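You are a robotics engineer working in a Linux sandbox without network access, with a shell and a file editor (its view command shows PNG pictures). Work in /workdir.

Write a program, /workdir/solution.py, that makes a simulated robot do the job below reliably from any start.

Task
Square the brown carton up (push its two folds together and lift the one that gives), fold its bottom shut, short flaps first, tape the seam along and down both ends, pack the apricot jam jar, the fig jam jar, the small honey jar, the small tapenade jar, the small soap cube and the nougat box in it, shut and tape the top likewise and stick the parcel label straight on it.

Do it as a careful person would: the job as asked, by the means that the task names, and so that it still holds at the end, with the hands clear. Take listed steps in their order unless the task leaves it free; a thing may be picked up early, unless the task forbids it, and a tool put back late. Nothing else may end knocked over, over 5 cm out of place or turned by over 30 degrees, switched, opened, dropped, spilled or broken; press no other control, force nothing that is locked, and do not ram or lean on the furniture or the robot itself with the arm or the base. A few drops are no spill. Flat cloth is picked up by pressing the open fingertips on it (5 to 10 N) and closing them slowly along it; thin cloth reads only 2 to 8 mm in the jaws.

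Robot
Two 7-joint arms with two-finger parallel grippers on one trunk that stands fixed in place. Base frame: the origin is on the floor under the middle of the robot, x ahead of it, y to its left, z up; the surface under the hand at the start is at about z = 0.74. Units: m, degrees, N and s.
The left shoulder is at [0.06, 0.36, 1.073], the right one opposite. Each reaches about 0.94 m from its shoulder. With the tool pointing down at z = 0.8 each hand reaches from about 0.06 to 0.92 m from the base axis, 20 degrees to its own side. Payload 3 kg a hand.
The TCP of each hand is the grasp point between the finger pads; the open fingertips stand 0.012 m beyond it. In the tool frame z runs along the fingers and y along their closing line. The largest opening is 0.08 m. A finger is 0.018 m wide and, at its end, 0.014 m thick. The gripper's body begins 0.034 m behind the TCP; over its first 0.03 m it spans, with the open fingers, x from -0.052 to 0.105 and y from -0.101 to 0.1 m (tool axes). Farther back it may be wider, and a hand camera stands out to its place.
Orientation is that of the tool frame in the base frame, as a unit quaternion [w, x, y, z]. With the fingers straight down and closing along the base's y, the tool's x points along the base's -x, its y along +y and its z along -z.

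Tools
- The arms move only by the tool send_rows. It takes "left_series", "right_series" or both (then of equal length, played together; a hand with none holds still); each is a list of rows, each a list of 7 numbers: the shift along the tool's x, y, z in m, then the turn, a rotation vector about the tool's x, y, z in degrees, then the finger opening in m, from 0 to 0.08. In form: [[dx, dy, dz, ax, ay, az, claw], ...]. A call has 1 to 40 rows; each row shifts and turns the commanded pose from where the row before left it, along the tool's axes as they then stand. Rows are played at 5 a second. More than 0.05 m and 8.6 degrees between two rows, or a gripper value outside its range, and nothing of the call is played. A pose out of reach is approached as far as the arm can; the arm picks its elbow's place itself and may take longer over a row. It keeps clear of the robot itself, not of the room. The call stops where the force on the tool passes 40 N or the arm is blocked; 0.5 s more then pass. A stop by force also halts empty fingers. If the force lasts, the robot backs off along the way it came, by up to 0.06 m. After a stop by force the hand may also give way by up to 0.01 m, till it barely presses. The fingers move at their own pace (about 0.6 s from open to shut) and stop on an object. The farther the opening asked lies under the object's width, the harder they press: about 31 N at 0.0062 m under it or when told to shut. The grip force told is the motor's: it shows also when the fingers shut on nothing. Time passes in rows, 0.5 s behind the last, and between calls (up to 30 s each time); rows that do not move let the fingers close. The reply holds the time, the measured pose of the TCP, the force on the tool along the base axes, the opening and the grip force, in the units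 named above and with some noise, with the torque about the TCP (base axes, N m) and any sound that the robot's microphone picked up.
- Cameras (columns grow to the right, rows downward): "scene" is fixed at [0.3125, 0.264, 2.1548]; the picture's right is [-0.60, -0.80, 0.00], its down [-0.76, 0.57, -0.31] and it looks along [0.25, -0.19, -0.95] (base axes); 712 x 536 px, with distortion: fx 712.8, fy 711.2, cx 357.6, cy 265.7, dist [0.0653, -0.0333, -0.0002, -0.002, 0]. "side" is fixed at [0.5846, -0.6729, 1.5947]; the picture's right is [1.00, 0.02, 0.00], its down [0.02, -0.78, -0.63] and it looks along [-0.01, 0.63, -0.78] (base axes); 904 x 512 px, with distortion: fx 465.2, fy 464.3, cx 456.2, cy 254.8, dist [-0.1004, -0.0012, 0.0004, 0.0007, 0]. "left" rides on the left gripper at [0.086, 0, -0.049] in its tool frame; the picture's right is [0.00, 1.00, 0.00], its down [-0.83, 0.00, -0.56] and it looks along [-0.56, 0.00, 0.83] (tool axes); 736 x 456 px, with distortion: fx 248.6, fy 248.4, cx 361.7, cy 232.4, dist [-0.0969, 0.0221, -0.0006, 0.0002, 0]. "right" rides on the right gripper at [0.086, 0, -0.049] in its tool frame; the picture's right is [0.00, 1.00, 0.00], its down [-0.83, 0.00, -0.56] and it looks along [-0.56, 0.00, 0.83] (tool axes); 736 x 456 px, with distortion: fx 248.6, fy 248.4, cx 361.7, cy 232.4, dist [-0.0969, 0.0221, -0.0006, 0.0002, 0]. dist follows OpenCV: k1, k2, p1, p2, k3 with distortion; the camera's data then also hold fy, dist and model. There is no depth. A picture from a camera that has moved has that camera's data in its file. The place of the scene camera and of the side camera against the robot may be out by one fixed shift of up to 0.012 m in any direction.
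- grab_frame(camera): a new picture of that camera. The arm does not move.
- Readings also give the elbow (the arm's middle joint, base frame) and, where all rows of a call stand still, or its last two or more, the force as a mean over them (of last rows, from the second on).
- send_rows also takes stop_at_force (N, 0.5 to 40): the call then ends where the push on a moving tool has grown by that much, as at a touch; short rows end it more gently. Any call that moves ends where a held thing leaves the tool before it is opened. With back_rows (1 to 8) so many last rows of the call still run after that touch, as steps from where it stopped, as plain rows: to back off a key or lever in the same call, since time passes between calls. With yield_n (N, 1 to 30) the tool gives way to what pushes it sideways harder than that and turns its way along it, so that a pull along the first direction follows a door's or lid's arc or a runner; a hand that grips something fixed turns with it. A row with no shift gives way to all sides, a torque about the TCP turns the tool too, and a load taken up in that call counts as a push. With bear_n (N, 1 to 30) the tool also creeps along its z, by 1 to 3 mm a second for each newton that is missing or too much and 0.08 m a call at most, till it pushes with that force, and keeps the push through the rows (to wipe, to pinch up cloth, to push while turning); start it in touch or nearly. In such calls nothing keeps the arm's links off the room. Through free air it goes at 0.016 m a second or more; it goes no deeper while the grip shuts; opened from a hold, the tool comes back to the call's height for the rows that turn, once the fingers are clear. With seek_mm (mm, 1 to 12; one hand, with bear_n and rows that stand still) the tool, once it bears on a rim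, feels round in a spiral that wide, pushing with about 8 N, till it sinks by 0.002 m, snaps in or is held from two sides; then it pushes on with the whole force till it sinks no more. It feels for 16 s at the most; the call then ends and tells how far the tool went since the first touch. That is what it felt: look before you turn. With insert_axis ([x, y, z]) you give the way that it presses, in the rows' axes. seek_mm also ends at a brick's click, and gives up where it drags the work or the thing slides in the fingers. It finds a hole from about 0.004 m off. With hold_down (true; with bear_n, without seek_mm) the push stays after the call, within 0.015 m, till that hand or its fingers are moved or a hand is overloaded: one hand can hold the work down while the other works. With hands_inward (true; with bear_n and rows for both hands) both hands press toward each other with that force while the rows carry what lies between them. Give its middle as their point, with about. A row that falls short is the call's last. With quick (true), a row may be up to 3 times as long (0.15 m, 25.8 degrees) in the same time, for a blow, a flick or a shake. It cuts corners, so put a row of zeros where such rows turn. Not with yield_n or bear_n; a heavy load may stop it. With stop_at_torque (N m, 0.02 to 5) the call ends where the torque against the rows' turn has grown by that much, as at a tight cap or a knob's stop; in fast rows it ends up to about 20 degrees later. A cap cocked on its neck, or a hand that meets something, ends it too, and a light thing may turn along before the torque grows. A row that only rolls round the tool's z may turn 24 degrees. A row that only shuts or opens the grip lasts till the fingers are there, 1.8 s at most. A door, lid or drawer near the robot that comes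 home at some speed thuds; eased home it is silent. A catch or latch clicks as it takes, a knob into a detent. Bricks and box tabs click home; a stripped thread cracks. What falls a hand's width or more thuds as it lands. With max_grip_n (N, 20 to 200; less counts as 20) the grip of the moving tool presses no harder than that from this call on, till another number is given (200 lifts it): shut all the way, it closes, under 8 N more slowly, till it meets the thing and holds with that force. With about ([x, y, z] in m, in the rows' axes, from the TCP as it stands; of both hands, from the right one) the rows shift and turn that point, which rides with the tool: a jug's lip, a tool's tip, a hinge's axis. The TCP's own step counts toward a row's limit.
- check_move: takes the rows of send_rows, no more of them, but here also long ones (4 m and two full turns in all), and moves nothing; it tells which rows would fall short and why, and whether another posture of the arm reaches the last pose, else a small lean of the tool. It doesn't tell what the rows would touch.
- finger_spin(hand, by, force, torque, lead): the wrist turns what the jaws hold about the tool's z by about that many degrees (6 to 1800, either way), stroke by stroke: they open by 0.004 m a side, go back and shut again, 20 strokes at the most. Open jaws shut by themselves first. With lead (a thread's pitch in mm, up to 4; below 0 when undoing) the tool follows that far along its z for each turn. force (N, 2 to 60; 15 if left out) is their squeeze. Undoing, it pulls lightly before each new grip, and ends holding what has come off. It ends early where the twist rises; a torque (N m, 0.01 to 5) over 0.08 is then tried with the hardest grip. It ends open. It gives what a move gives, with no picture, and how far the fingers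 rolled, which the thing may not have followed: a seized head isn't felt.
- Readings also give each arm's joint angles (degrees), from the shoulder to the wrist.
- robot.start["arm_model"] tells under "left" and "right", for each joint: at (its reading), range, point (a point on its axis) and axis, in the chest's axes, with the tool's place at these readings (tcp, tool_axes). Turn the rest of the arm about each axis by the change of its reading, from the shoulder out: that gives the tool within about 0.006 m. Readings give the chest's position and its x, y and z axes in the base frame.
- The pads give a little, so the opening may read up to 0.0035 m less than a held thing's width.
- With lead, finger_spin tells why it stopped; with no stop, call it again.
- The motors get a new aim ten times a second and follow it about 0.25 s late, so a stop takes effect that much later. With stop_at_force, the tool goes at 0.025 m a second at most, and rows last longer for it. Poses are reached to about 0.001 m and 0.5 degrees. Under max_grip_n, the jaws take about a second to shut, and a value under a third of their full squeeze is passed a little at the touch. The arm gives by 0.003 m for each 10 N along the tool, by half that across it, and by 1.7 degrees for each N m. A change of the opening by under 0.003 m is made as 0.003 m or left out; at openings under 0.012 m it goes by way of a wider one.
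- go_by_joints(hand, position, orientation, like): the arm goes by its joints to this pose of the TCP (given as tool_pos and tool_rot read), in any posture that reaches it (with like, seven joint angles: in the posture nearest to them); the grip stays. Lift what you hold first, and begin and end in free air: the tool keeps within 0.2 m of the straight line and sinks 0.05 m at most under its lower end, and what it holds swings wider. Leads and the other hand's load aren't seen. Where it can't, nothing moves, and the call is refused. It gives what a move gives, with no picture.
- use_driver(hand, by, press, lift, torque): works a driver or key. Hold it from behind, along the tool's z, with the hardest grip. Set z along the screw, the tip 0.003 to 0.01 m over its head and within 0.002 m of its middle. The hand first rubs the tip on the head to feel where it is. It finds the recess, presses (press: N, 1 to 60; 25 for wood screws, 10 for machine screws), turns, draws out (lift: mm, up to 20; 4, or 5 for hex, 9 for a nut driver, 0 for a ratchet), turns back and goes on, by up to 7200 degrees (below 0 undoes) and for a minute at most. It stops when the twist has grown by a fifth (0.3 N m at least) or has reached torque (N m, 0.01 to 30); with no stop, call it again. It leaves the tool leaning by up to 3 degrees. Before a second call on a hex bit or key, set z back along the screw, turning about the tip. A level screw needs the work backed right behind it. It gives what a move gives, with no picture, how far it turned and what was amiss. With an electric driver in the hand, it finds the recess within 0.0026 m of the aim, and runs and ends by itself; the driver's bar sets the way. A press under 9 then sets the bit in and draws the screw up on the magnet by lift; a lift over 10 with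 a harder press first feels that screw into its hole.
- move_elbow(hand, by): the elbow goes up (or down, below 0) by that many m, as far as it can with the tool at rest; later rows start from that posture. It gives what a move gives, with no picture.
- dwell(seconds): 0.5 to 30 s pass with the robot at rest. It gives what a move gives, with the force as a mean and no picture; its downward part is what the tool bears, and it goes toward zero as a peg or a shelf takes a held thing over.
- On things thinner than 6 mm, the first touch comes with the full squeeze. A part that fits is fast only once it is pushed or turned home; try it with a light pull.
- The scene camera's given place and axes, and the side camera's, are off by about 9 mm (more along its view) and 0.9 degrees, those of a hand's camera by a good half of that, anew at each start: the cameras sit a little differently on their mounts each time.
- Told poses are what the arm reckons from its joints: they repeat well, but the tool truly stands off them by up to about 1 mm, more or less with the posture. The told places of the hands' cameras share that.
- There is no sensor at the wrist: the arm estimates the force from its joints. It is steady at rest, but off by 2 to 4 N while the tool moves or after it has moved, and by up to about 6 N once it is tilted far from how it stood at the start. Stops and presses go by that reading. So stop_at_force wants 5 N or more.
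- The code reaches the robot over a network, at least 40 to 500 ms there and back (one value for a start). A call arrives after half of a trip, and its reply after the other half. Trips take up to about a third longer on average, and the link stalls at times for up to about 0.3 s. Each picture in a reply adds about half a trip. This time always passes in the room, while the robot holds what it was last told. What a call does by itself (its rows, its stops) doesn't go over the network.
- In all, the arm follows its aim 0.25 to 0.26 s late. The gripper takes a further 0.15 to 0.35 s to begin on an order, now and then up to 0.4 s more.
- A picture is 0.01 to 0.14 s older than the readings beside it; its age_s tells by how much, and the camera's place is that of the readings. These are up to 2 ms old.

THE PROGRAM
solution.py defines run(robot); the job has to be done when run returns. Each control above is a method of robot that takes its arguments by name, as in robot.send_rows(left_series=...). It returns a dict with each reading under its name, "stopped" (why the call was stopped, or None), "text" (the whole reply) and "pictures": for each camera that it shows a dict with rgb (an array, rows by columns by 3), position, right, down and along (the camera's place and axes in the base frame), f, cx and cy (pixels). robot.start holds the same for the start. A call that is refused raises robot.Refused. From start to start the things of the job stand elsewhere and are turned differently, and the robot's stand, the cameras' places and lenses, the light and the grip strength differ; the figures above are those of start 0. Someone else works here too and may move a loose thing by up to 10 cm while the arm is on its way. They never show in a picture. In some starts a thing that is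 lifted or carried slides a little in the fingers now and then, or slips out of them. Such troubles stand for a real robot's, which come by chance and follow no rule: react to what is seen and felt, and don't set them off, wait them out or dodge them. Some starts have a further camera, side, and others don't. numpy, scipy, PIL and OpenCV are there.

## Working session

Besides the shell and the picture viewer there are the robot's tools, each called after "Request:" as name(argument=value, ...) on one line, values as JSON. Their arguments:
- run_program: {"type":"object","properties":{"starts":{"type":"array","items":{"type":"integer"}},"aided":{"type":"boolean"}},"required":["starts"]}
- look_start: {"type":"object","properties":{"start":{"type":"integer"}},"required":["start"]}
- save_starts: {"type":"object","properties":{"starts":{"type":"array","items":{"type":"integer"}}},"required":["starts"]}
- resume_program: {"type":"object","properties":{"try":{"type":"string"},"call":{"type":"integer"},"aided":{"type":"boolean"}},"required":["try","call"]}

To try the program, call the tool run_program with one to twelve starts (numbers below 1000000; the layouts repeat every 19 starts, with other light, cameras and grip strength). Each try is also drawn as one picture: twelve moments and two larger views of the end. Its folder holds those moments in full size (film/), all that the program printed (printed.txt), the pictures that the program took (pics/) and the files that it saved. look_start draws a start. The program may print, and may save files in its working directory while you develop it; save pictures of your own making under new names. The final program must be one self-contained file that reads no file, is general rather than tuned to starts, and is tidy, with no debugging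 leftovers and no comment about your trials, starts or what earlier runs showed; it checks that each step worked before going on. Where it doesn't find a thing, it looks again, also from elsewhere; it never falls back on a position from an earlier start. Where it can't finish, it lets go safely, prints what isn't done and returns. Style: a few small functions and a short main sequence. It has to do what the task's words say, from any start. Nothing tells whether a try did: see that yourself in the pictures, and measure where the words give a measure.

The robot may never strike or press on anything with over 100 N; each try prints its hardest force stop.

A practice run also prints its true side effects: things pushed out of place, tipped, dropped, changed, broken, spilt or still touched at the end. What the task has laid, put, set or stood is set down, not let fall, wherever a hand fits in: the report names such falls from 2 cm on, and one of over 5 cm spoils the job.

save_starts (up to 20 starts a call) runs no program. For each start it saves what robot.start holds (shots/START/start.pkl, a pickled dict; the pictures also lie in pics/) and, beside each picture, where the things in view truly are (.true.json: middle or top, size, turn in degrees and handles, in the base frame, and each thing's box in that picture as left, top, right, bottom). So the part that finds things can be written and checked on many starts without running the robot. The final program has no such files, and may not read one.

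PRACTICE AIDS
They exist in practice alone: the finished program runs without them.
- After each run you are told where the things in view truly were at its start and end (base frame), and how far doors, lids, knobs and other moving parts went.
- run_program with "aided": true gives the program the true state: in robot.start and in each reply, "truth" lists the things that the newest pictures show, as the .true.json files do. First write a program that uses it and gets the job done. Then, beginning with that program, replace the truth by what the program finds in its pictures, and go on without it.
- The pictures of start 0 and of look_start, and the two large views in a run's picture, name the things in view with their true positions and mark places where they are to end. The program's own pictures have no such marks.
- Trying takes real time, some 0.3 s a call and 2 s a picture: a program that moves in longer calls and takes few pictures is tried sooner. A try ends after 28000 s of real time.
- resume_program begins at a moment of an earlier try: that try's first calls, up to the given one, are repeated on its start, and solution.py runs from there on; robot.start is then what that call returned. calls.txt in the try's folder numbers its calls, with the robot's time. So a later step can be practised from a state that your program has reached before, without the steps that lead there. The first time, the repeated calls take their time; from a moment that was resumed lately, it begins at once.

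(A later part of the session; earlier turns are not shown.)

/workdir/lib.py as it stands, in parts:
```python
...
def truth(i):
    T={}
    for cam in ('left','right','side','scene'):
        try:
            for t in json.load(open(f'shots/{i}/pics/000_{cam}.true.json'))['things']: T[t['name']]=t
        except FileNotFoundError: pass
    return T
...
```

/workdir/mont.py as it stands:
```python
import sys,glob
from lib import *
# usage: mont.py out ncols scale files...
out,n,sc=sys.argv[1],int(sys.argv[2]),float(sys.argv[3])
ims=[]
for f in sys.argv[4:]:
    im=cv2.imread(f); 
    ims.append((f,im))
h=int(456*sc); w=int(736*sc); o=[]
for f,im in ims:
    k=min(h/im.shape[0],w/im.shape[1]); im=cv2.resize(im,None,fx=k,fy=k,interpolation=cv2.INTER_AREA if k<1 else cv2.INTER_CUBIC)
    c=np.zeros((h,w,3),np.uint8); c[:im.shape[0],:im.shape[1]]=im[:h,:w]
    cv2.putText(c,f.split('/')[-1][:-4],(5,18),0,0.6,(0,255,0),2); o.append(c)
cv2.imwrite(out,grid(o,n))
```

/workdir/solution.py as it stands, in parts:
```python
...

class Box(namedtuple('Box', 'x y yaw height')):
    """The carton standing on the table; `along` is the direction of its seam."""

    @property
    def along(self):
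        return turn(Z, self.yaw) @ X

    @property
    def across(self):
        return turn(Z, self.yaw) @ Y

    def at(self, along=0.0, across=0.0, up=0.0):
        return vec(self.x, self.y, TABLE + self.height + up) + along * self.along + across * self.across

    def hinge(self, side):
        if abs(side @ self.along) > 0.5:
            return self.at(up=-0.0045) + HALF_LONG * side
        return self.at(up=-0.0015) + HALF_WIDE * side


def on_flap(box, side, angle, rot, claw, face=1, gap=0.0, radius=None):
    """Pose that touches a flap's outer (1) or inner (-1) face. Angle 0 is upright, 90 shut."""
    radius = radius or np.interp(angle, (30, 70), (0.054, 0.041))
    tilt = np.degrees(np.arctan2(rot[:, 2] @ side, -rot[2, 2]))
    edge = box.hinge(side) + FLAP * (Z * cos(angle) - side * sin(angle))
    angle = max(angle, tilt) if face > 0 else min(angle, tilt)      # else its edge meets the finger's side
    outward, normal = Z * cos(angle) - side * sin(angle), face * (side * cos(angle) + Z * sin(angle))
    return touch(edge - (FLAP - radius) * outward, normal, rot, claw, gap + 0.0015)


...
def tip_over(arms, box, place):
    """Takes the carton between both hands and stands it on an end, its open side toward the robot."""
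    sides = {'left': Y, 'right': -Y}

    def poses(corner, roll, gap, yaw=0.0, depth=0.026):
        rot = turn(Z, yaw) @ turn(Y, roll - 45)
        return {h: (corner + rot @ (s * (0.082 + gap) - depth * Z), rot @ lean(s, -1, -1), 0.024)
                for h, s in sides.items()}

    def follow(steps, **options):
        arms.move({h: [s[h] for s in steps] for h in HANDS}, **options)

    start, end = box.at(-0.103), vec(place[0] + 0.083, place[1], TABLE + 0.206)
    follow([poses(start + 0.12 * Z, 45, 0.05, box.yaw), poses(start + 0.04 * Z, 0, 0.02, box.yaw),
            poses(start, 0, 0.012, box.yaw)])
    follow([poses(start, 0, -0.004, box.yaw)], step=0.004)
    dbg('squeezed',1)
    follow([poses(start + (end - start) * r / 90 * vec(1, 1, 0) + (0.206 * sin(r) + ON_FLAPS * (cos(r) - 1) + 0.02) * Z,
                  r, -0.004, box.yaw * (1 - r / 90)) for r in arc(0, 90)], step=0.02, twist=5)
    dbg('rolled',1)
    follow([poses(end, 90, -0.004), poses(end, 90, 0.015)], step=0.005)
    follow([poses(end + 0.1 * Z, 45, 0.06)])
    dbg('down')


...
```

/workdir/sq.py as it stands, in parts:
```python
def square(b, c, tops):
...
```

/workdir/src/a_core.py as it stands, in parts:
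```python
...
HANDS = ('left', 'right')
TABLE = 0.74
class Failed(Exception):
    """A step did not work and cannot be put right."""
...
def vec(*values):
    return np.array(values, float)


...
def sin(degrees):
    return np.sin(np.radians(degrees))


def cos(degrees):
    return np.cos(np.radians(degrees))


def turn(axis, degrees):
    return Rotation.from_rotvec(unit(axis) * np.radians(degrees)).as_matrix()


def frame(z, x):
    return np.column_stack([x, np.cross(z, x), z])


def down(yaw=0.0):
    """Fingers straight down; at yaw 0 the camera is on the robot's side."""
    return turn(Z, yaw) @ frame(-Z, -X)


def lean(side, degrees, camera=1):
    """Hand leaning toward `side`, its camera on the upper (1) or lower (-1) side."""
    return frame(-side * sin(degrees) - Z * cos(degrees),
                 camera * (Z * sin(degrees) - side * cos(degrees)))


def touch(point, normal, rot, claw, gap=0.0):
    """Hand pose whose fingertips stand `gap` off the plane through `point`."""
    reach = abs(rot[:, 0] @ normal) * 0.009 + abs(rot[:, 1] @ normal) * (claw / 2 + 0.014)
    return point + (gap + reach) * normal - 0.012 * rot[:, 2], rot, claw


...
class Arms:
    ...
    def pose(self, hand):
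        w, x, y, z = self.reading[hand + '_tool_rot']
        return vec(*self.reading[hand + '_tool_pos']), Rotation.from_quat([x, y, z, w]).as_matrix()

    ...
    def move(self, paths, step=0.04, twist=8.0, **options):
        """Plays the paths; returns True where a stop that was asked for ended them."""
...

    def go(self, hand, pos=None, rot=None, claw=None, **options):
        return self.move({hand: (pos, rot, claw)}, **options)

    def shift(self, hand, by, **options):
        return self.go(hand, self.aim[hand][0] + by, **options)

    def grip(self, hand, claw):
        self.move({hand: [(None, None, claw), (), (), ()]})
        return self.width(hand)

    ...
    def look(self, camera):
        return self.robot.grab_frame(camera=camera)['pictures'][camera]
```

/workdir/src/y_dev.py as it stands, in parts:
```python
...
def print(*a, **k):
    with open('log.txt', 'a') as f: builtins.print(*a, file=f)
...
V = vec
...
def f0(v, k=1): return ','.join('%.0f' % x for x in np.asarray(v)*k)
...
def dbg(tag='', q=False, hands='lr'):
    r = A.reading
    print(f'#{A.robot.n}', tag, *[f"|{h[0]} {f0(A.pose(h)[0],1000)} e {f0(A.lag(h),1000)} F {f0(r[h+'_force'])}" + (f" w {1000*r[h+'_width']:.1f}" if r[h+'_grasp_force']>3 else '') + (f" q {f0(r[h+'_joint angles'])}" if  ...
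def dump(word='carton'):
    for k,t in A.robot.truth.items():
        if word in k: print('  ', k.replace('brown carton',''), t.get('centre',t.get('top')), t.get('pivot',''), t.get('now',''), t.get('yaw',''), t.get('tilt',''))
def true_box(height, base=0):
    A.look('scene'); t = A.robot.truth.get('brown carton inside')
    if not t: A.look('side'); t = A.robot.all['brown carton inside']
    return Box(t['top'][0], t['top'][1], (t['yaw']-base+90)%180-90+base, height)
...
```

```bash
cd /workdir && for r in 021 022; do sed -n '/^def main/,$p' runs/$r*/solution.py;  cat runs/$r*/log.txt | cut -c1-200; done
```

```text
def main(robot):
    b = Bot(robot); b.claw={'left':0.08,'right':0.02}
    c=V(0.574,0.0555,0.905); N={'left':Y,'right':-Y}
    Rh=lean(Y,20)
    def P(h,a,gap=0):
        r=0.055-0.017*np.clip((a-30)/40,0,1); R=lean(N[h],70); cl=0.02 if h=='right' else 0.06
        return (tip_on(*flap_pt(c+V(-0.035*(h=='right'),0,0)+0.0715*N[h],N[h],a,r), R, cl, gap), R, cl)
    b.move(right=P('right',60),v=0.005)
    b.go('left', b.aim['left'][0]-0.1*Rh[:,2], v=0.02); b.show('out')
    b.go('left', c+V(0,0.13,0.10), lean(Y,70)); b.move(left=P('left',0,0.015))
    b.move(left=[P('left',a) for a in (0,15,30,45,60)],v=0.008); b.show(60)
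    b.move(**{h:[P(h,a) for a in (75,90,96)]+[()] for h in N},v=0.005); b.show(96)
    b.move(**{h:[P(h,a) for a in (75,60,45,30)]+[P(h,30,0.03)] for h in N},v=0.01); b.show('rest')
    b.move(left=(c+V(-0.07,0.12,0.15),down(0),0.06), right=(V(0.573,-0.216,1.0),down(-2),0.05)); b.look('scene'); b.show('free'); dump(b)
    p=V(0.573,-0.216,0.769)
    b.go('right', p+0.05*Z); b.go('right', p, v=0.02); b.go('right', c=0.0); b.move(right=[(),()])
    b.go('right', p+0.25*Z); b.move(right=gunat(V(0.70,-0.1,0.95),-10)); b.look('scene'); b.show('gun')
    t=b.truth['brown carton inside']['top']; c=V(t[0],t[1],0.9065); print(c)
    Rl=turn(Y,-30)@down(0)
    H=lambda z:(tip_on(c+V(-0.07,0,z),Z,Rl,0.06,edge=V(0.009,0,0.012)),Rl)
    b.move(left=H(0.08)); b.move(left=[H(0.02),()],v=0.01); b.show(); b.move(left=[H(-0.009),()],v=0.005); b.show('held')
    far=c[0]+0.103; y=c[1]; top=c[2]
    b.move(right=gunat(V(far+0.03,y,top+0.04),-10)); b.move(right=gunat(V(far+0.025,y,top-0.05),-10)); gun(b)
    for d in (0.014,0.010,0.007):
        b.move(right=[gunat(V(far+d,y,top-0.05),-10),()],v=0.004); gun(b,d)
    b.show(); 
    for z in (-0.04,-0.02,0):
        b.move(right=[gunat(V(far+0.007,y,top+z),-10),()],v=0.005); gun(b,z)
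    b.move(right=[gunat(V(far+0.008*np.cos(a),y,top+0.008*np.sin(a)),-10) for a in np.radians([30,60,90])],v=0.003); gun(b)
    for x in (0.02,0.05,0.09,0.12):
        b.move(right=[gunat(V(far-x,y,top+0.008),-10),()],v=0.006); gun(b,x)
    b.show(); b.look('side'); b.look('left'); b.look('scene')
#115 out |l 585,80,1010 e -0,-0,-1 F -0,0,-3 |r 538,13,940 e -1,1,0 F 2,-1,7 | th 88 BB:62 FB:-2 LB:87 RB:89 [0.577, 0.125, 0.858] 178.0 90
#118 60 |l 574,98,941 e -0,-2,1 F 0,2,4 |r 538,13,940 e -1,1,-0 F 2,-1,3 | th 88 BB:63 FB:59 LB:88 RB:89 [0.577, 0.125, 0.858] 178.0 90
#119 96 |l 574,96,919 e 0,-1,4 F -1,2,10 |r 538,16,919 e -0,2,4 F 1,0,14 | th 88 BB:90 FB:90 LB:90 RB:90 [0.577, 0.121, 0.858] 178.0 90
#120 rest |l 574,134,980 e -0,-1,-1 F 1,-0,-5 |r 538,-23,979 e -1,1,-2 F 0,-1,-1 | th 90 BB:45 FB:44 LB:86 RB:86 [0.574, 0.124, 0.858] 178.0 90
#122 free |l 505,176,1054 e 1,0,-1 F 0,0,-2 |r 573,-215,998 e -0,1,-2 F 0,1,0 | th 90 BB:45 FB:44 LB:86 RB:86 [0.574, 0.124, 0.858] 178.0 90
 [0.574, 0.124, 0.858]  
inside [0.572, 0.052, 0.9]  
front bottom flap [0.574, 0.099, 0.931] [0.574, 0.124, 0.905] 44.2
right bottom flap [0.506, 0.054, 0.904] [0.47, 0.055, 0.902] 86.5
back bottom flap [0.57, 0.006, 0.931] [0.569, -0.019, 0.905] 44.7
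right wall [0.47, 0.055, 0.858] [0.474, 0.125, 0.858] 89.7
left bottom flap [0.638, 0.05, 0.904] [0.673, 0.049, 0.902] 86.5
back wall [0.569, -0.019, 0.858] [0.469, -0.015, 0.858] 90.3
#129 gun |l 504,175,1054 e 0,-0,-1 F 1,0,-0 |r 766,-99,1126 e -0,1,-3 F 0,0,-4 w 21.9 g 45 | th 90 BB:45 FB:44 LB:86 RB:86 [0.574, 0.124, 0.858] 178.0 90
[0.572  0.052  0.9065]
#131  |l 504,51,941 e 0,-1,-0 F 1,2,6 |r 766,-99,1127 e -0,1,-3 F 0,-0,-3 w 21.9 g 45 | th 90 BB:63 FB:66 LB:88 RB:88 [0.574, 0.124, 0.858] 178.0 90
#132 held |l 504,50,921 e 1,-2,9 F -3,1,30 |r 765,-99,1127 e -1,1,-2 F 0,-0,-4 w 21.9 g 45 | th 90 BB:90 FB:90 LB:90 RB:90 [0.574, 0.123, 0.858] 178.0 90
 roller 700,51,854 e -0,-1,-2 F 2,-0,-2 T -21,14,60 w 21.9 gun -48,17,-3 46,0,-2 
0.014 roller 688,52,854 e -1,0,-3 F 2,0,-3 T -21,19,50 w 21.9 gun -47,17,-2 46,0,-2 
0.01 roller 687,53,854 e 2,1,-2 F 3,1,-3 T -17,-33,27 w 21.9 gun -48,18,-3 46,-0,-3 
0.007 roller 686,52,853 e 4,0,-4 F 5,-1,-3 T -12,-67,34 w 21.9 gun -48,18,-3 45,-0,-2 
#137  |l 504,50,921 e 1,-2,9 F -1,0,31 |r 749,52,1033 e 1,0,-2 F 5,-1,-3 w 21.9 g 45 | th 90 BB:90 FB:90 LB:90 RB:90 [0.574, 0.123, 0.858] 178.0 90
NOTE ['heard: rip']
-0.04 roller 686,52,863 e 4,-0,-3 F 5,-1,-3 T -27,-65,27 w 21.9 gun -48,18,-3 45,-0,-2 
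NOTE ['heard: rip']
-0.02 roller 686,52,883 e 4,-0,-4 F 6,0,-5 T -21,-71,25 w 21.9 gun -48,18,-2 46,-0,-2 
NOTE ['heard: rip']
0 roller 686,52,903 e 4,-0,-3 F 5,-1,-4 T -5,-59,29 w 21.9 gun -48,18,-3 45,-0,-2 
NOTE ['heard: rip']
 roller 679,53,915 e 4,1,0 F 6,-1,3 T 0,-39,26 w 21.9 gun -47,17,-2 46,-0,-2 
0.02 roller 667,53,918 e 12,1,3 F 15,-1,11 T -13,-136,49 w 22.8 gun -47,20,-2 46,-3,-3 
0.05 roller 640,54,920 e 15,2,5 F 14,-1,17 T -6,-162,44 w 25.8 gun -42,27,-3 47,-10,-2 
0.09 roller 604,53,916 e 19,1,2 F 12,0,11 T 17,-223,26 w 30.6 gun -33,32,-2 46,-19,-2 
NOTE ['heard: rip']
0.12 roller 564,55,923 e 9,3,8 F 4,-0,20 T -24,-105,42 w 33.9 gun -32,36,-3 43,-23,-3 
#145  |l 504,50,921 e 0,-2,9 F 0,0,29 |r 622,54,1105 e 1,2,11 F 4,-0,20 w 33.9 g 45 | th 90 BB:90 FB:90 LB:90 RB:90 [0.574, 0.123, 0.858] 178.0 90
def main(robot):
    b = Bot(robot); b.claw={'left':0.06,'right':0.0}
    c=V(0.572,0.052,0.9065)
    far=c[0]+0.103; near=c[0]-0.103; y=c[1]; top=c[2]
    Rl=turn(Y,-30)@down(0)
    b.aim['left']=(tip_on(c+V(-0.07,0,-0.009),Z,Rl,0.06,edge=V(0.009,0,0.012)),Rl)
    b.aim['right']=gunat(V(far+0.007,y,top-0.05),-10)[:2]
    G=lambda x,z,l: gunat(V(x,y,top+z+0.003),l)
    b.move(right=[G(far+0.008,-0.005,-10),()],v=0.008); gun(b)
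    b.move(right=[G(far+0.013*np.cos(a),0.013*np.sin(a),-10) for a in np.radians([30,60,90])]+[G(far-0.008,0.010,-10),()],v=0.004); gun(b)
    for x in (0.04,0.08,0.12):
        b.move(right=[G(far-x,0.009,0),()],v=0.008); gun(b,x)
    b.go('left', b.aim['left'][0]+V(-0.01,0,0.03),v=0.005); b.look('left'); b.show('left off')
    R=lean(Y,60); H=lambda z:(tip_on(c+V(0,0.05,z),Z,R,0.08),R,0.08)
    b.move(left=[(c+V(-0.10,0.12,0.06),),(c+V(-0.03,0.13,0.06),R),H(0.01)]); b.move(left=[H(-0.006),()],v=0.004); b.show('left on')
    for x,l in ((0.15,20),(0.18,40),(0.2,55)):
        b.move(right=[G(far-x,0.009,l),()],v=0.008,w=4); gun(b,x)
    b.look('left')
    b.move(right=[G(near-0.013*np.sin(a),0.013*np.cos(a),60) for a in np.radians([30,60,90])]+[G(near-0.009,-0.008,60),()],v=0.004); gun(b)
    for z in (-0.03,-0.05):
        b.move(right=[G(near-0.008,z,60),()],v=0.008); gun(b,z)
    b.show(); b.look('scene')
    for l in (50,42,36,30,24):
        b.move(right=[G(near-0.012-0.028*np.sin(np.radians(max(0,42-l))),-0.05,l),()],v=0.008,w=3); gun(b,l)
    b.move(right=[G(near-0.03,-0.06,24),()],v=0.004); gun(b)
    b.move(right=[G(near-0.06,-0.06,24),()],v=0.004); gun(b)
    b.show(); b.look('side'); b.look('left'); b.look('scene')
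NOTE ['heard: rip']
 roller 686,52,901 e 3,0,-3 F 5,-1,-5 T -20,-54,29 w 21.9 gun -48,17,-2 45,-0,-2 
NOTE ['heard: rip']
 roller 664,53,920 e -3,1,1 F 2,0,3 T -9,43,41 w 21.9 gun -48,17,-3 45,-1,-3 
NOTE ['heard: rip, rip']
0.04 roller 633,53,920 e -2,1,1 F 1,-1,6 T -5,31,35 w 21.9 gun -48,17,-3 46,-0,-2 
NOTE ['heard: rip']
0.08 roller 592,53,920 e -3,1,1 F 3,-1,6 T -10,23,45 w 21.9 gun -48,17,-3 46,-0,-2 
NOTE ['heard: rip']
0.12 roller 553,54,920 e -2,2,1 F 2,0,6 T -9,38,39 w 21.9 gun -48,17,-2 46,-1,-2 
#144 left off |l 494,52,941 e 0,0,-1 F 1,-0,-1 |r 589,54,1107 e 0,2,1 F 2,0,6 w 21.9 g 45 | th 90 BB:90 FB:90 LB:90 RB:90 [0.574, 0.124, 0.858] 178.0 90
#146 left on |l 574,107,920 e 2,-1,6 F 0,1,16 |r 589,53,1107 e 0,1,1 F 2,0,6 w 21.9 g 46 | th 90 BB:90 FB:90 LB:90 RB:90 [0.574, 0.124, 0.858] 178.0 90
NOTE ['heard: rip']
0.15 roller 526,53,919 e 1,1,1 F 2,1,4 T 18,-22,52 w 21.9 gun -48,17,-2 45,-0,-2 
NOTE ['heard: rip, rip']
0.18 roller 495,53,919 e 0,1,0 F 2,-2,0 T 5,-16,49 w 21.9 gun -48,17,-3 45,-0,-2 
NOTE ['heard: rip']
0.2 roller 475,52,918 e -0,0,-0 F 1,-1,-0 T -10,3,50 w 21.9 gun -47,17,-3 46,0,-2 
NOTE ['heard: rip']
 roller 455,54,897 e -5,2,-4 F -3,1,-2 T -43,96,66 w 21.9 gun -48,17,-2 46,0,-2 
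NOTE ['heard: rip']
-0.03 roller 455,54,875 e -6,2,-4 F -5,-2,-1 T -28,101,37 w 21.9 gun -48,17,-2 45,0,-2 
NOTE ['heard: rip']
-0.05 roller 455,54,854 e -6,2,-5 F -4,0,-5 T -2,96,52 w 21.9 gun -48,17,-3 46,1,-2 
#153  |l 574,107,920 e 2,-1,6 F 0,1,15 |r 313,54,982 e -2,2,-1 F -4,0,-5 w 21.9 g 45 | th 90 BB:90 FB:90 LB:90 RB:90 [0.574, 0.126, 0.858] 179.0 90
50 roller 456,53,858 e -1,1,-1 F 2,1,-3 T -25,46,49 w 21.9 gun -47,17,-3 46,-0,-2 
NOTE ['heard: snap']
42 roller 455,53,858 e -2,1,-2 F -1,1,-5 T -5,57,35 w 21.9 gun -48,16,-3 46,-0,-3 
36 roller 453,53,858 e -2,1,-1 F 1,-1,-5 T -9,65,40 w 21.9 gun -48,17,-3 46,0,-2 
30 roller 450,53,858 e -1,1,-1 F 1,-1,-4 T -32,50,48 w 21.9 gun -48,17,-3 46,0,-2 
24 roller 447,53,859 e -2,1,-0 F -4,0,2 T -63,66,10 w 21.9 gun -48,17,-2 46,1,-2 
 roller 439,53,849 e -0,1,-0 F -2,-0,-1 T -4,46,33 w 21.9 gun -48,17,-2 45,0,-3 
 roller 409,53,848 e 0,1,-1 F 1,-1,-5 T -6,26,43 w 21.9 gun -48,17,-3 46,-0,-2 
#161  |l 574,107,920 e 2,-1,6 F 2,2,16 |r 364,53,1034 e 0,1,-1 F 1,-1,-5 w 21.9 g 45 | th 90 BB:90 FB:90 LB:90 RB:90 [0.574, 0.126, 0.858] 179.0 90
```

```bash
cd /workdir && python mont.py v/a.png 2 1.0 shots/1/pics/000_left.png shots/4/pics/000_right.png shots/11/pics/000_left.png shots/15/pics/000_right.png shots/6/pics/000_scene.png shots/17/pics/000_scene.png
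```

```text
(no output)
```

View /workdir/v/a.png

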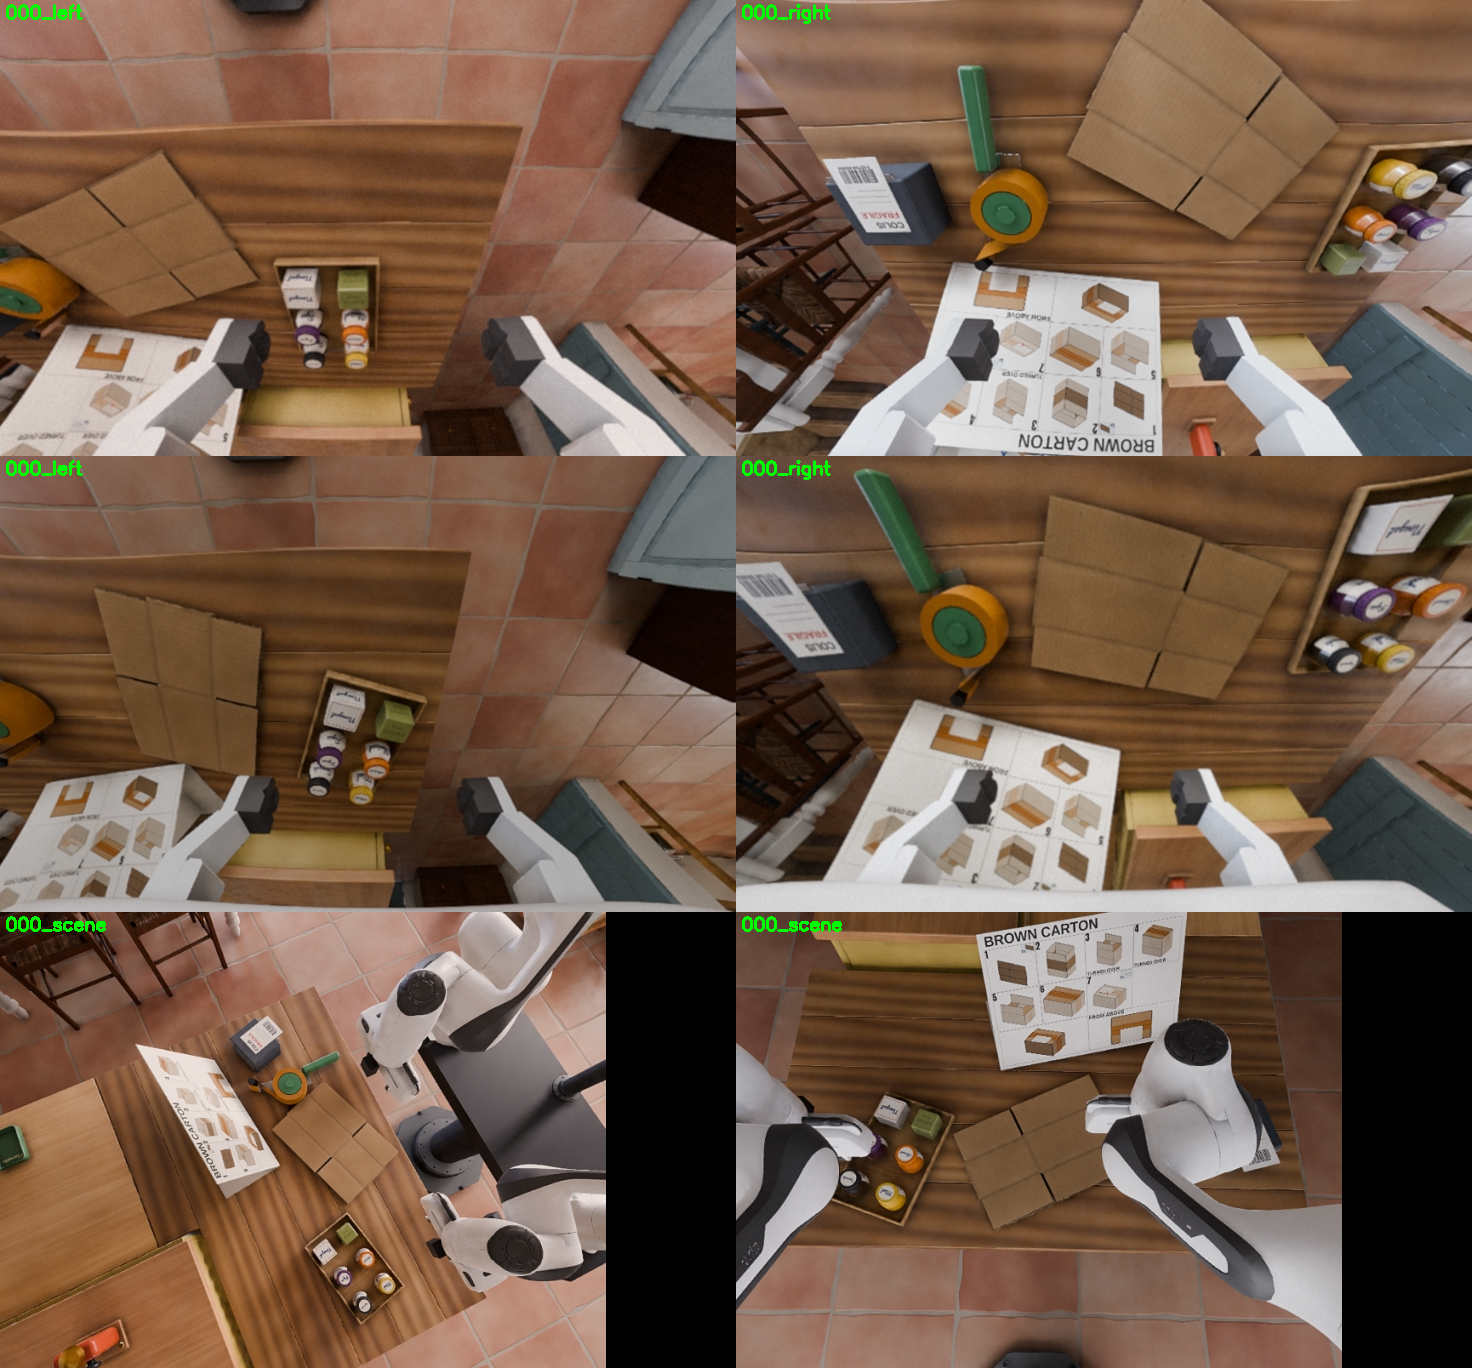

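```bash
cd /workdir && cat > src/c_box.py <<'EOF'


# ---------------------------------------------------------------- squaring and turning the carton

FLAP = 0.07
HALF_LONG, HALF_WIDE = 0.1015, 0.0715      # centre to the middle of a wall
ON_FLAPS, ON_BOTTOM = 0.1665, 0.098        # height of the shut upper face
SIDES = {'left': Y, 'right': -Y}


class Box(namedtuple('Box', 'x y yaw height')):
    """The carton standing on the table; `along` is the direction of its seam."""

    @property
    def along(self):
        return turn(Z, self.yaw) @ X

    @property
    def across(self):
        return turn(Z, self.yaw) @ Y

    def at(self, along=0.0, across=0.0, up=0.0):
        return vec(self.x, self.y, TABLE + self.height + up) + along * self.along + across * self.across

    def hinge(self, side):
        if abs(side @ self.along) > 0.5:
            return self.at(up=-0.0045) + HALF_LONG * side
        return self.at(up=-0.0015) + HALF_WIDE * side


def arc(first, last, step=15.0):
    return np.linspace(first, last, int(np.ceil(abs(last - first) / step)) + 1)


def raised(poses, by):
    return {h: (p[0] + by * Z, *p[1:]) for h, p in poses.items()}


def at_folds(x, y, yaw, squeeze, angle=2, leans=(12, 12), press=0.0):
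    """Both hands at the folds of the carton, which lies flat around (x, y) and is opened by `angle`."""
    u = turn(Z, yaw) @ X
    fixed = vec(x, y, TABLE + 0.0055) - (0.17 - squeeze) * u
    gives = (vec(x, y, TABLE + 0.0078 + 0.14 * sin(angle) - press)
             + (0.03 + 0.14 * cos(angle) + 0.003 * sin(angle) - squeeze) * u)
    left, right = lean(-u, -leans[0], -1), lean(u, -leans[1], -1)
    return {'left': (fixed + left @ vec(0.009, 0, -0.0075), left, 0.05),
            'right': (gives + right @ vec(0.009, 0, -0.001), right, 0.05)}


def slide_flat(arms, flat, place):
    """Takes the flat carton by its folds and slides it to `place`, its folds left and right."""
    arms.follow([raised(at_folds(*flat, -0.012), 0.1)])
    arms.follow([at_folds(*flat, -0.012)], 0.02)
    arms.follow([at_folds(*flat, 0.002)], 0.005)
    dbg('folds', 1)
    arms.follow([at_folds(*pose, 0.002) for pose in np.linspace(flat, (*place, -90), 7)], 0.015, 4)
    dbg('slid', 1)


def square_up(arms, place):
    """Pushes the folds together, lifts the one that gives and bends the tube past square."""
    x, y = place

    def opened(angle, shift=0.08, squeeze=0.004, left=0):
        back = max(0.0, 0.043 - 0.055 / np.tan(np.radians(angle)))       # the wall meets the left hand's body
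        press = np.interp(angle, (50, 85, 100, 150), (0, 0.007, 0.007, 0.003))
        leans = left, np.interp(angle, (30, 45, 85), (12, 25, 40))
        poses = at_folds(x, y - shift - back, -90, squeeze, angle, leans, press)
        poses['left'] = (poses['left'][0] + back * Y + min(back, 0.008) * Z, *poses['left'][1:])
        return poses

    arms.follow([at_folds(x, y, -90, 0.003)] + [raised(at_folds(x, y, -90, s), 0.02) for s in (0.003, 0.009)], 0.003)
    dbg('air')
    arms.follow([opened(20, 0, 0.006, 10), opened(30, 0, left=10), opened(38, 0, left=10)], 0.007)
    dbg('38')
    arms.follow([opened(38, left=10), opened(45)], 0.012)
    dbg('45')
    for a in (55,65,75,85,95,102):
        arms.follow([opened(a, squeeze=0.003)], 0.008); dbg(a)
    arms.move({'left': [(arms.aim['left'][0] + 0.02 * Y + 0.02 * Z,), (arms.aim['left'][0] + 0.14 * Y + 0.2 * Z,)]})
    y -= 0.08 + 0.055

    def bent(angle):
        return at_folds(x, y, -90, 0.002, angle, (0, 40), np.interp(angle, (100, 150), (0.007, 0.003)))['right']
    arms.move({'right': [bent(a) for a in arc(107, 137, 6)]}, 0.012)
    dbg('overbent')
    arms.move({'right': [bent(a) for a in arc(130, 80, 10)]}, 0.012)
    arms.shift('right', vec(0, -0.02, 0.08), step=0.02)
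    dbg('rest')
    return x, y + 0.07


def stand_up(arms, flap, height, place):
    """Pinches the upper flap, whose edge is at `flap`, and stands the carton with that flap on top at `place`."""
    level, halfway = frame(X, -Y), turn(Y, 45) @ frame(X, -Y)
    grasp, end = flap + 0.025 * X, vec(*place, TABLE + height + 0.0685 - 0.025)
    arms.move({'right': [(grasp - 0.03 * X + 0.12 * Z, frame(-Z, -Y), 0.05),
                         (grasp - 0.06 * X + 0.08 * Z, halfway), (grasp - 0.05 * X, level)]})
    arms.go('right', grasp, step=0.015)
    arms.grip('right', 0.0)
    dbg('pinched',1)
    arms.move({'right': [(vec(*grasp[:2], 1.0),), (vec(*(grasp + end)[:2] / 2, 1.03), halfway),
                         (vec(*place, 1.0), frame(-Z, -Y)), (end + 0.02 * Z,)]}, 0.025, 6)
    dbg('above',1)
    arms.go('right', end, step=0.006)
    dbg('set')
    arms.grip('right', 0.03)
    arms.shift('right', 0.08 * Z)


def swing_round(arms, box, place):
    """Pinches the far long flap and turns the standing carton till its seam points ahead."""
    side = box.across * np.sign(box.across[0])
    grasp, end = box.hinge(side) + (FLAP - 0.025) * Z, Box(*place, 0, box.height)
    rot = frame(-Z, np.cross(side, Z))
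    arms.move({'right': [(grasp + 0.08 * Z, rot, 0.04), (grasp,)]}, 0.03)
    arms.grip('right', 0.0)
    dbg('pinched')
    target = end.hinge(-Y) + (FLAP - 0.025) * Z
    arms.move({'right': [(grasp + 0.01 * Z,), (target + 0.01 * Z, down(0)), (target,)]}, 0.01, 6)
    arms.grip('right', 0.03)
    arms.shift('right', 0.08 * Z)
    dbg('swung')
    return end


def tip_over(arms, box, place):
    """Takes the carton between both hands and stands it on an end, open toward the robot; its bottom is at `place`."""
    def poses(corner, roll, gap, yaw=0.0):
        rot = turn(Z, yaw) @ turn(Y, roll - 50)
        return {h: (corner + rot @ (s * (0.082 + gap) - 0.026 * Z), rot @ lean(s, -1, -1), 0.024)
                for h, s in SIDES.items()}

    start, end = box.at(-0.103), vec(*place, TABLE + 0.206)
    arms.follow([poses(start + 0.12 * Z, 50, 0.05, box.yaw), poses(start + 0.04 * Z, 0, 0.02, box.yaw),
                 poses(start, 0, 0.012, box.yaw)])
    arms.follow([poses(start, 0, -0.004, box.yaw)], 0.004)
    dbg('squeezed',1)
    arms.follow([poses(start + (end - start) * r / 90 * (X + Y) + (0.206 * sin(r) + ON_FLAPS * (cos(r) - 1) + 0.02) * Z,
                       r, -0.004, box.yaw * (1 - r / 90)) for r in arc(0, 90)], 0.02, 5)
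    dbg('rolled',1)
    arms.follow([poses(end, 90, -0.004), poses(end, 90, 0.015)], 0.005)
    arms.follow([poses(end + 0.1 * Z - 0.04 * X, 50, 0.06)])
    dbg('down')


# ---------------------------------------------------------------- flaps

def on_flap(box, side, angle, rot, claw, face=1, gap=0.0):
    """Pose that touches a flap's outer (1) or inner (-1) face. Angle 0 is upright, 90 shut."""
    radius = np.interp(angle, (30, 70), (0.054, 0.04))
    tilt = np.degrees(np.arctan2(rot[:, 2] @ side, -rot[2, 2]))
    edge = box.hinge(side) + FLAP * (Z * cos(angle) - side * sin(angle))
    angle = max(angle, tilt) if face > 0 else min(angle, tilt)      # else its edge meets the finger's side
    outward, normal = Z * cos(angle) - side * sin(angle), face * (side * cos(angle) + Z * sin(angle))
    return touch(edge - (FLAP - radius) * outward, normal, rot, claw, gap + 0.0015)


def bend_pair(arms, box, sides, rots, first, last):
    """Bends two opposite flaps from one angle to another and eases them back to rest."""
    face = np.sign(last - first)

    def poses(angle, gap=0.0):
        return {h: on_flap(box, sides[h], angle, rots[h], 0.06, face, gap) for h in HANDS}
    arms.follow([raised(poses(first, 0.015), 0.07), poses(first, 0.015)])
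    arms.follow([poses(a) for a in arc(first, last)], 0.01)
    dbg('bent',1)
    arms.follow([poses(a) for a in arc(last, last - 60 * face)] + [raised(poses(last - 60 * face, 0.01), 0.08)], 0.02)
    dbg('let go')


def fold_long_flaps(arms, box, first):
    """Holds the short flaps down and folds the long ones over them, which locks the short ones."""
    sides = {'left': box.across, 'right': -box.across}
    holder = lean(box.across, 20)

    def push(hand, angle, gap=0.0):
        pos, rot, claw = on_flap(box, sides[hand], angle, lean(sides[hand], 70), 0.02, gap=gap)
        return pos - 0.04 * box.along * (hand == 'right'), rot, claw if hand == 'right' else 0.06

    def hold(up):
        return touch(box.at(across=0.0085, up=up), Z, holder, 0.08)

    arms.move({'left': [(box.at(0, 0.1, 0.17), down(0), 0.08), hold(0.1)],
               'right': [(box.at(-0.04, -0.17, 0.12), lean(-box.across, 35)), push('right', first, 0.015)]})
    arms.move({'left': [hold(0.05), hold(-0.0045)]}, 0.008)
    dbg('held',1)
    arms.move({'right': [push('right', a) for a in arc(first, 60)]}, 0.008)
    dbg('right')
    arms.shift('left', -0.1 * holder[:, 2], step=0.02)
    arms.move({'left': [(box.at(0, 0.16, 0.1), lean(box.across, 70)), push('left', first, 0.015)]})
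    arms.move({'left': [push('left', a) for a in arc(first, 60)]}, 0.008)
    dbg('left')
    arms.follow([{h: push(h, a) for h in HANDS} for a in (75, 90, 96)], 0.006)
    dbg('both')
    arms.follow([{h: push(h, a) for h in HANDS} for a in arc(75, 30)]
                + [raised({h: push(h, 30, 0.03) for h in HANDS}, 0.05)], 0.015)
    dbg('rest')


# ---------------------------------------------------------------- tape

ROLLER = vec(-0.188, -0.034, 0.0)       # the gun's roller, seen from the hand that holds it


def gun_pose(box, along, up, tilt):
    """Hand pose that puts the roller's axle there; `tilt` swings the handle toward the robot."""
    rot = turn(box.across, -tilt) @ frame(box.across, Z)
    return box.at(along, 0, up + 0.003) - rot @ ROLLER, rot


def take_gun(arms, gun):
    grasp = vec(*gun[:2], TABLE + 0.029) + turn(Z, gun[2]) @ vec(-0.046, -0.016, 0)
    arms.move({'right': [(grasp + 0.25 * Z, down(gun[2]), 0.06), (grasp + 0.04 * Z,)]})
    arms.go('right', grasp, step=0.015)
    arms.grip('right', 0.0)
    dbg('gun')
    arms.go('right', grasp + 0.28 * Z, step=0.03)
    return grasp, down(gun[2])


def put_gun_back(arms, grasp, rot):
    arms.move({'right': [(vec(0.5, -0.2, 1.1), lean(-Y, 90)), (grasp + 0.28 * Z, rot), (grasp + 0.025 * Z,)]})
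    arms.go('right', grasp, step=0.006)
    arms.grip('right', 0.05)
    arms.shift('right', 0.25 * Z)


def run_tape(arms, box):
    """Holds the long flaps down and rolls tape up the far wall, along the seam and down the near wall."""
    end = 0.103
    front, flank = turn(box.across, -30) @ down(box.yaw), lean(box.across, 60)

    def roll(points, step=0.008, twist=4.0):
        arms.move({'right': [gun_pose(box, *p) for p in points]}, step, twist)
        p, R = arms.pose('right'); a, Ra = arms.aim['right']
        dbg(('roll', np.round(points[-1],3).tolist(), f0(p+R@ROLLER-a-Ra@ROLLER,1000)))

    arms.move({'left': touch(box.at(-0.065, 0, 0.09), Z, front, 0.06),
               'right': (gun_pose(box, end + 0.03, 0.08, -10)[0] - 0.12 * box.across, gun_pose(box, 0, 0, -10)[1])})
    arms.move({'left': touch(box.at(-0.065, 0, -0.007), Z, front, 0.06)}, 0.008)
    roll([(end + 0.03, 0.06, -10), (end + 0.02, -0.045, -10)], 0.03)
    roll([(end + 0.009, -0.045, -10)], 0.004)
    roll([(end + 0.009, -0.005, -10)])
    roll([(end + 0.013 * cos(a), 0.013 * sin(a), -10) for a in (30, 60, 90)] + [(end - 0.008, 0.01, -10)], 0.004)
    roll([(end - 0.04, 0.009, 0), (end - 0.12, 0.009, 0)])
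    arms.shift('left', 0.03 * Z - 0.01 * box.along, step=0.01)
    arms.move({'left': [(box.at(-0.1, 0.12, 0.06),), (box.at(-0.03, 0.13, 0.06), flank),
                        touch(box.at(0, 0.053, 0.01), Z, flank, 0.08)]})
    arms.move({'left': touch(box.at(0, 0.053, -0.008), Z, flank, 0.08)}, 0.005)
    roll([(end - 0.15, 0.009, 20), (end - 0.18, 0.009, 40), (end - 0.2, 0.009, 55)])
    roll([(-end - 0.013 * sin(a), 0.013 * cos(a), 60) for a in (30, 60, 90)] + [(-end - 0.01, -0.008, 60)], 0.004)
    roll([(-end - 0.009, -0.068, 60)])
    roll([(-end - 0.012, -0.068, 50), (-end - 0.012, -0.068, 42), (-end - 0.015, -0.068, 36)], twist=3)
    roll([(-end - 0.05, -0.06, 36), (-end - 0.08, 0.03, 20)], 0.02)
    arms.move({'left': [(box.at(0, 0.1, 0.06),), (box.at(-0.05, 0.22, 0.16), down(0))]})


# ---------------------------------------------------------------- packing

Good = namedtuple('Good', 'name width height grip slot')
GOODS = [Good('apricot jam jar', 0.049, 0.058, 0.017, (1, -1)), Good('fig jam jar', 0.049, 0.058, 0.017, (1, 1)),
         Good('small honey jar', 0.049, 0.058, 0.017, (-1, -1)), Good('small tapenade jar', 0.049, 0.058, 0.017, (-1, 1)),
         Good('small soap cube', 0.046, 0.045, 0.014, (0, -1)), Good('nougat box', 0.05, 0.04, 0.012, (0, 1))]


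def pack(arms, box, good, at):
    """Takes one of the goods from `at` (x, y, yaw) and stands it in its slot."""
    end, row = good.slot
    yaw = -90 if end else (at[2] + 135) % 90 - 135
    lift = good.height - good.grip + 0.012
    grasp = vec(*at[:2], TABLE + 0.005 + lift)
    arms.move({'left': [(vec(*at[:2], 0.93), down(yaw), 0.066), (grasp + 0.03 * Z,)]})
    arms.go('left', grasp, step=0.012)
    width = arms.grip('left', 0.02)
    dbg('got', 0, 'l')
    rot = turn(box.across, -15 * end) @ turn(box.along, 6 * row) @ down(box.yaw - 90)
    base = box.at(0.066 * end, (0.038 if end else 0.035) * row, 0.008 + 0.007 * abs(end) - box.height)
    target = base - lift * rot[:, 2]
    target[2] = max(target[2], box.at(up=-0.033)[2] if not end else 0)
    arms.move({'left': [(vec(*at[:2], 0.95),), (vec(*target[:2], 0.95), rot), (target + 0.04 * Z,)]}, 0.03)
    arms.go('left', target, step=0.008)
    dbg('in', 0, 'l')
    arms.grip('left', width + 0.008)
    arms.move({'left': [(target - 0.02 * rot[:, 2],), (vec(*target[:2], 0.93),)]}, 0.02)
    dbg('out', 0, 'l')
EOF
python - <<'EOF'
s=open('/workdir/src/a_core.py').read()
s=s.replace('''    def go(self, hand''','''    def follow(self, steps, step=0.04, twist=8.0):
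        self.move({h: [poses[h] for poses in steps] for h in HANDS}, step, twist)

    def go(self, hand''')
open('/workdir/src/a_core.py','w').write(s)
EOF
cat >> src/y_dev.py <<'EOF'
def true_thing(name):
    for cam in ('scene','side','left','right'):
        A.look(cam)
        if name in A.robot.truth: t=A.robot.truth[name]; return V(*t['centre'][:2], t['yaw'])
    raise Failed('no '+name)
def park(a, y=0.0):
    a.move({'left':(V(0.42,y+0.25,1.08),down(0)), 'right':(V(0.42,y-0.25,1.08),down(0))})
def st_square(a, place):
    c=true_thing('brown carton'); flat=c+V(0.07*cos(c[2]),0.07*sin(c[2]),0); print(flat)
    slide_flat(a, flat, place); return square_up(a, place)
def st_stand(a, y0):
    c=true_thing('brown carton'); print(c)
    stand_up(a, V(c[0]-0.119,c[1],0.885), ON_FLAPS, (0.58+HALF_WIDE,y0))
def st_short(a, y0):
    box=true_box(ON_FLAPS,90); print(box); S={'left':box.along,'right':-box.along}
    a.move({'left':(box.at(0.2,0,0.15),down(0)),'right':(box.at(-0.2,0,0.15),down(0))})
    bend_pair(a, box, S, {h:lean(S[h],75) for h in S}, 0, 103)
    a.move({'left':(box.at(0.25,0,0.17),down(0)),'right':(box.at(-0.15,0,0.17),down(0))})
    swing_round(a, true_box(ON_FLAPS,90), (0.58,y0))
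def st_long(a, height, first):
    box=true_box(height); print(box); fold_long_flaps(a, box, first)
def st_tape(a, height):
    a.move({'left':(V(0.5,0.2,1.06),down(0)), 'right':(V(0.45,-0.2,1.08),down(0))})
    held=take_gun(a, true_thing('green tape gun')); box=true_box(height); print(box)
    run_tape(a, box); a.look('side'); print(a.heard[-60:]); put_gun_back(a,*held)
def st_flip(a, y0):
    box=true_box(ON_FLAPS); print(box)
    tip_over(a, box, (0.61,y0)); a.look('side'); dump('top flap')
    a.go('left',V(0.5,0.3,1.05),down(0))
    stand_up(a, V(0.61-ON_FLAPS,y0,TABLE+0.2045), ON_BOTTOM, (0.58+HALF_LONG,y0)); a.look('side')
def st_spread(a):
    box=true_box(ON_BOTTOM); print(box)
    S={'left':-box.along,'right':box.along}
    a.move({'left':(box.at(-0.13,0.12,0.17),down(0)), 'right':(box.at(0.1,-0.12,0.17),down(0))})
    L={'left':box.across,'right':-box.across}
    a.move({'left':(box.at(0,0.15,0.17),down(0)), 'right':(box.at(0,-0.15,0.17),down(0))})
    bend_pair(a, box, L, {h:lean(L[h],0,-1) for h in L}, 0, -135); a.look('side')
    box=true_box(ON_BOTTOM); print(box)
    a.move({'left':(box.at(-0.13,0.15,0.17),down(0)), 'right':(box.at(0.1,-0.15,0.17),down(0))})
    bend_pair(a, box, S, {'left':lean(S['left'],15,-1),'right':lean(S['right'],10,1)}, 0, -95); a.look('side')
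def st_pack(a):
    a.go('right',V(0.45,-0.3,1.05),down(0)); a.go('left',V(0.45,0.25,1.05),down(0))
    for g in GOODS:
        at=true_thing(g.name); box=true_box(ON_BOTTOM); pack(a, box, g, at); print(g.name, box)
    a.go('left',V(0.45,0.1,1.0),down(0)); a.look('left')
    for g in GOODS: t=a.robot.truth.get(g.name); print(g.name, t and (t['centre'],t['yaw'],t['tilt']))
def st_top(a):
    box=true_box(ON_BOTTOM); print(box)
    S={'left':-box.along,'right':box.along}; L={'left':box.across,'right':-box.across}
    a.move({'left':(box.at(-0.17,0.15,0.17),down(0)), 'right':(box.at(0.15,-0.15,0.17),down(0))})
    bend_pair(a, box, S, {'left':lean(S['left'],25,-1),'right':lean(S['right'],8,1)}, -50, 103); a.look('side')
    box=true_box(ON_BOTTOM); print(box)
    a.move({'left':(box.at(-0.1,0.2,0.17),down(0)), 'right':(box.at(0.05,-0.2,0.17),down(0))})
    bend_pair(a, box, L, {h:lean(L[h],35,-1) for h in L}, -85, 0); a.look('side')
    a.move({'left':(box.at(0,0.2,0.17),down(0)), 'right':(box.at(0,-0.2,0.17),down(0))})
EOF
cat > e.py <<'EOF'
CALL0=168
def experiment(a):
    st_flip(a,0.04); st_spread(a); st_pack(a)
EOF
./B
```

```text
(no output)
```

Request:
resume_program(try="023_start13", call=168, aided=true)

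```text
start 13: the program ran to its end; ended at 338 s after 29 calls; force stops 0; side effects: pc carton left top is still touched; pc carton right top is still touched; picture: runs/028_start13/film.png
truly, at the start (base frame, m): brown carton middle [0.579, 0.154, 0.741], turned -90.0 degrees; apricot jam jar middle [0.694, 0.478, 0.774], turned -47.0 degrees; brown carton inside top [0.537, 0.154, 0.813], turned -90.0 degrees; fig jam jar middle [0.75, 0.419, 0.774], turned -47.0 degrees; small honey jar middle [0.756, 0.537, 0.774], turned -47.0 degrees; small tapenade jar middle [0.812, 0.477, 0.774], turned -47.0 degrees; small soap cube middle [0.632, 0.42, 0.767], turned -47.0 degrees; nougat box middle [0.688, 0.36, 0.765], turned -47.0 degrees; parcel label middle [0.64, -0.364, 0.815], turned -76.0 degrees; brown carton back top flap middle [0.663, 0.015, 0.75], turned to 0.0 degrees (shut 90.0, open 0.0); brown carton back wall middle [0.58, 0.014, 0.75], turned to 178.0 degrees (shut 90.0, open 0.0); goods tray middle [0.722, 0.449, 0.748], turned -47.0 degrees; green tape gun middle [0.619, -0.202, 0.769], turned -2.0 degrees; brown carton back bottom flap middle [0.497, 0.013, 0.75], turned to 0.0 degrees (shut 90.0, open 0.0); brown carton front top flap middle [0.662, 0.155, 0.741], turned to 0.0 degrees (shut 90.0, open 0.0); brown carton left bottom flap middle [0.499, 0.183, 0.747], turned to 0.0 degrees (shut 90.0, open 0.0)
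truly, at the end (base frame, m): brown carton middle [0.58, 0.113, 0.789], turned 0.0 degrees; apricot jam jar middle [0.694, 0.478, 0.774], turned -47.0 degrees; brown carton inside top [0.58, 0.041, 0.747], turned 0.0 degrees; fig jam jar middle [0.75, 0.419, 0.774], turned -47.0 degrees; small honey jar middle [0.756, 0.537, 0.774], turned -47.0 degrees; small tapenade jar middle [0.812, 0.477, 0.774], turned -47.0 degrees; small soap cube middle [0.632, 0.42, 0.767], turned -47.0 degrees; nougat box middle [0.688, 0.36, 0.765], turned -47.0 degrees; parcel label middle [0.64, -0.364, 0.815], turned -76.0 degrees; brown carton right top flap middle [0.711, 0.041, 0.853], turned to -55.1 degrees (shut 90.0, open 0.0); brown carton left top flap middle [0.447, 0.041, 0.85], turned to -60.9 degrees (shut 90.0, open 0.0); brown carton left wall middle [0.478, 0.041, 0.789], turned to 89.7 degrees (shut 90.0, open 0.0); brown carton right wall middle [0.682, 0.041, 0.789], turned to 89.7 degrees (shut 90.0, open 0.0); brown carton left bottom flap middle [0.514, 0.041, 0.745], turned to 89.9 degrees (shut 90.0, open 0.0); brown carton right bottom flap middle [0.646, 0.041, 0.745], turned to 89.9 degrees (shut 90.0, open 0.0); brown carton back top flap middle [0.58, -0.064, 0.849], turned to -68.6 degrees (shut 90.0, open 0.0)
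truly, parts that move: brown carton back top flap turns from 90 (shut) to 0 (open) degrees: 0 at the start, -132.7 to 0 on the way, -68.6 at the end; brown carton back wall turns from 90 (shut) to 0 (open) degrees: 178 at the start, 90.2 to 178 on the way, 90.3 at the end; brown carton back bottom flap turns from 90 (shut) to 0 (open) degrees: 0 at the start, 0 to 90.2 on the way, 90.1 at the end; brown carton front top flap turns from 90 (shut) to 0 (open) degrees: 0 at the start, -134.9 to 2 on the way, -69.7 at the end; brown carton left bottom flap turns from 90 (shut) to 0 (open) degrees: 0 at the start, 0 to 90 on the way, 89.9 at the end; brown carton front bottom flap turns from 90 (shut) to 0 (open) degrees: 90.3 at the start, 90.2 to 90.3 on the way, 90.2 at the end; brown carton right bottom flap turns from 90 (shut) to 0 (open) degrees: 90 at the start, 89.9 to 90 on the way, 89.9 at the end; brown carton right wall turns from 90 (shut) to 0 (open) degrees: 89.8 at the start, 89.7 to 89.8 on the way, 89.7 at the end
```

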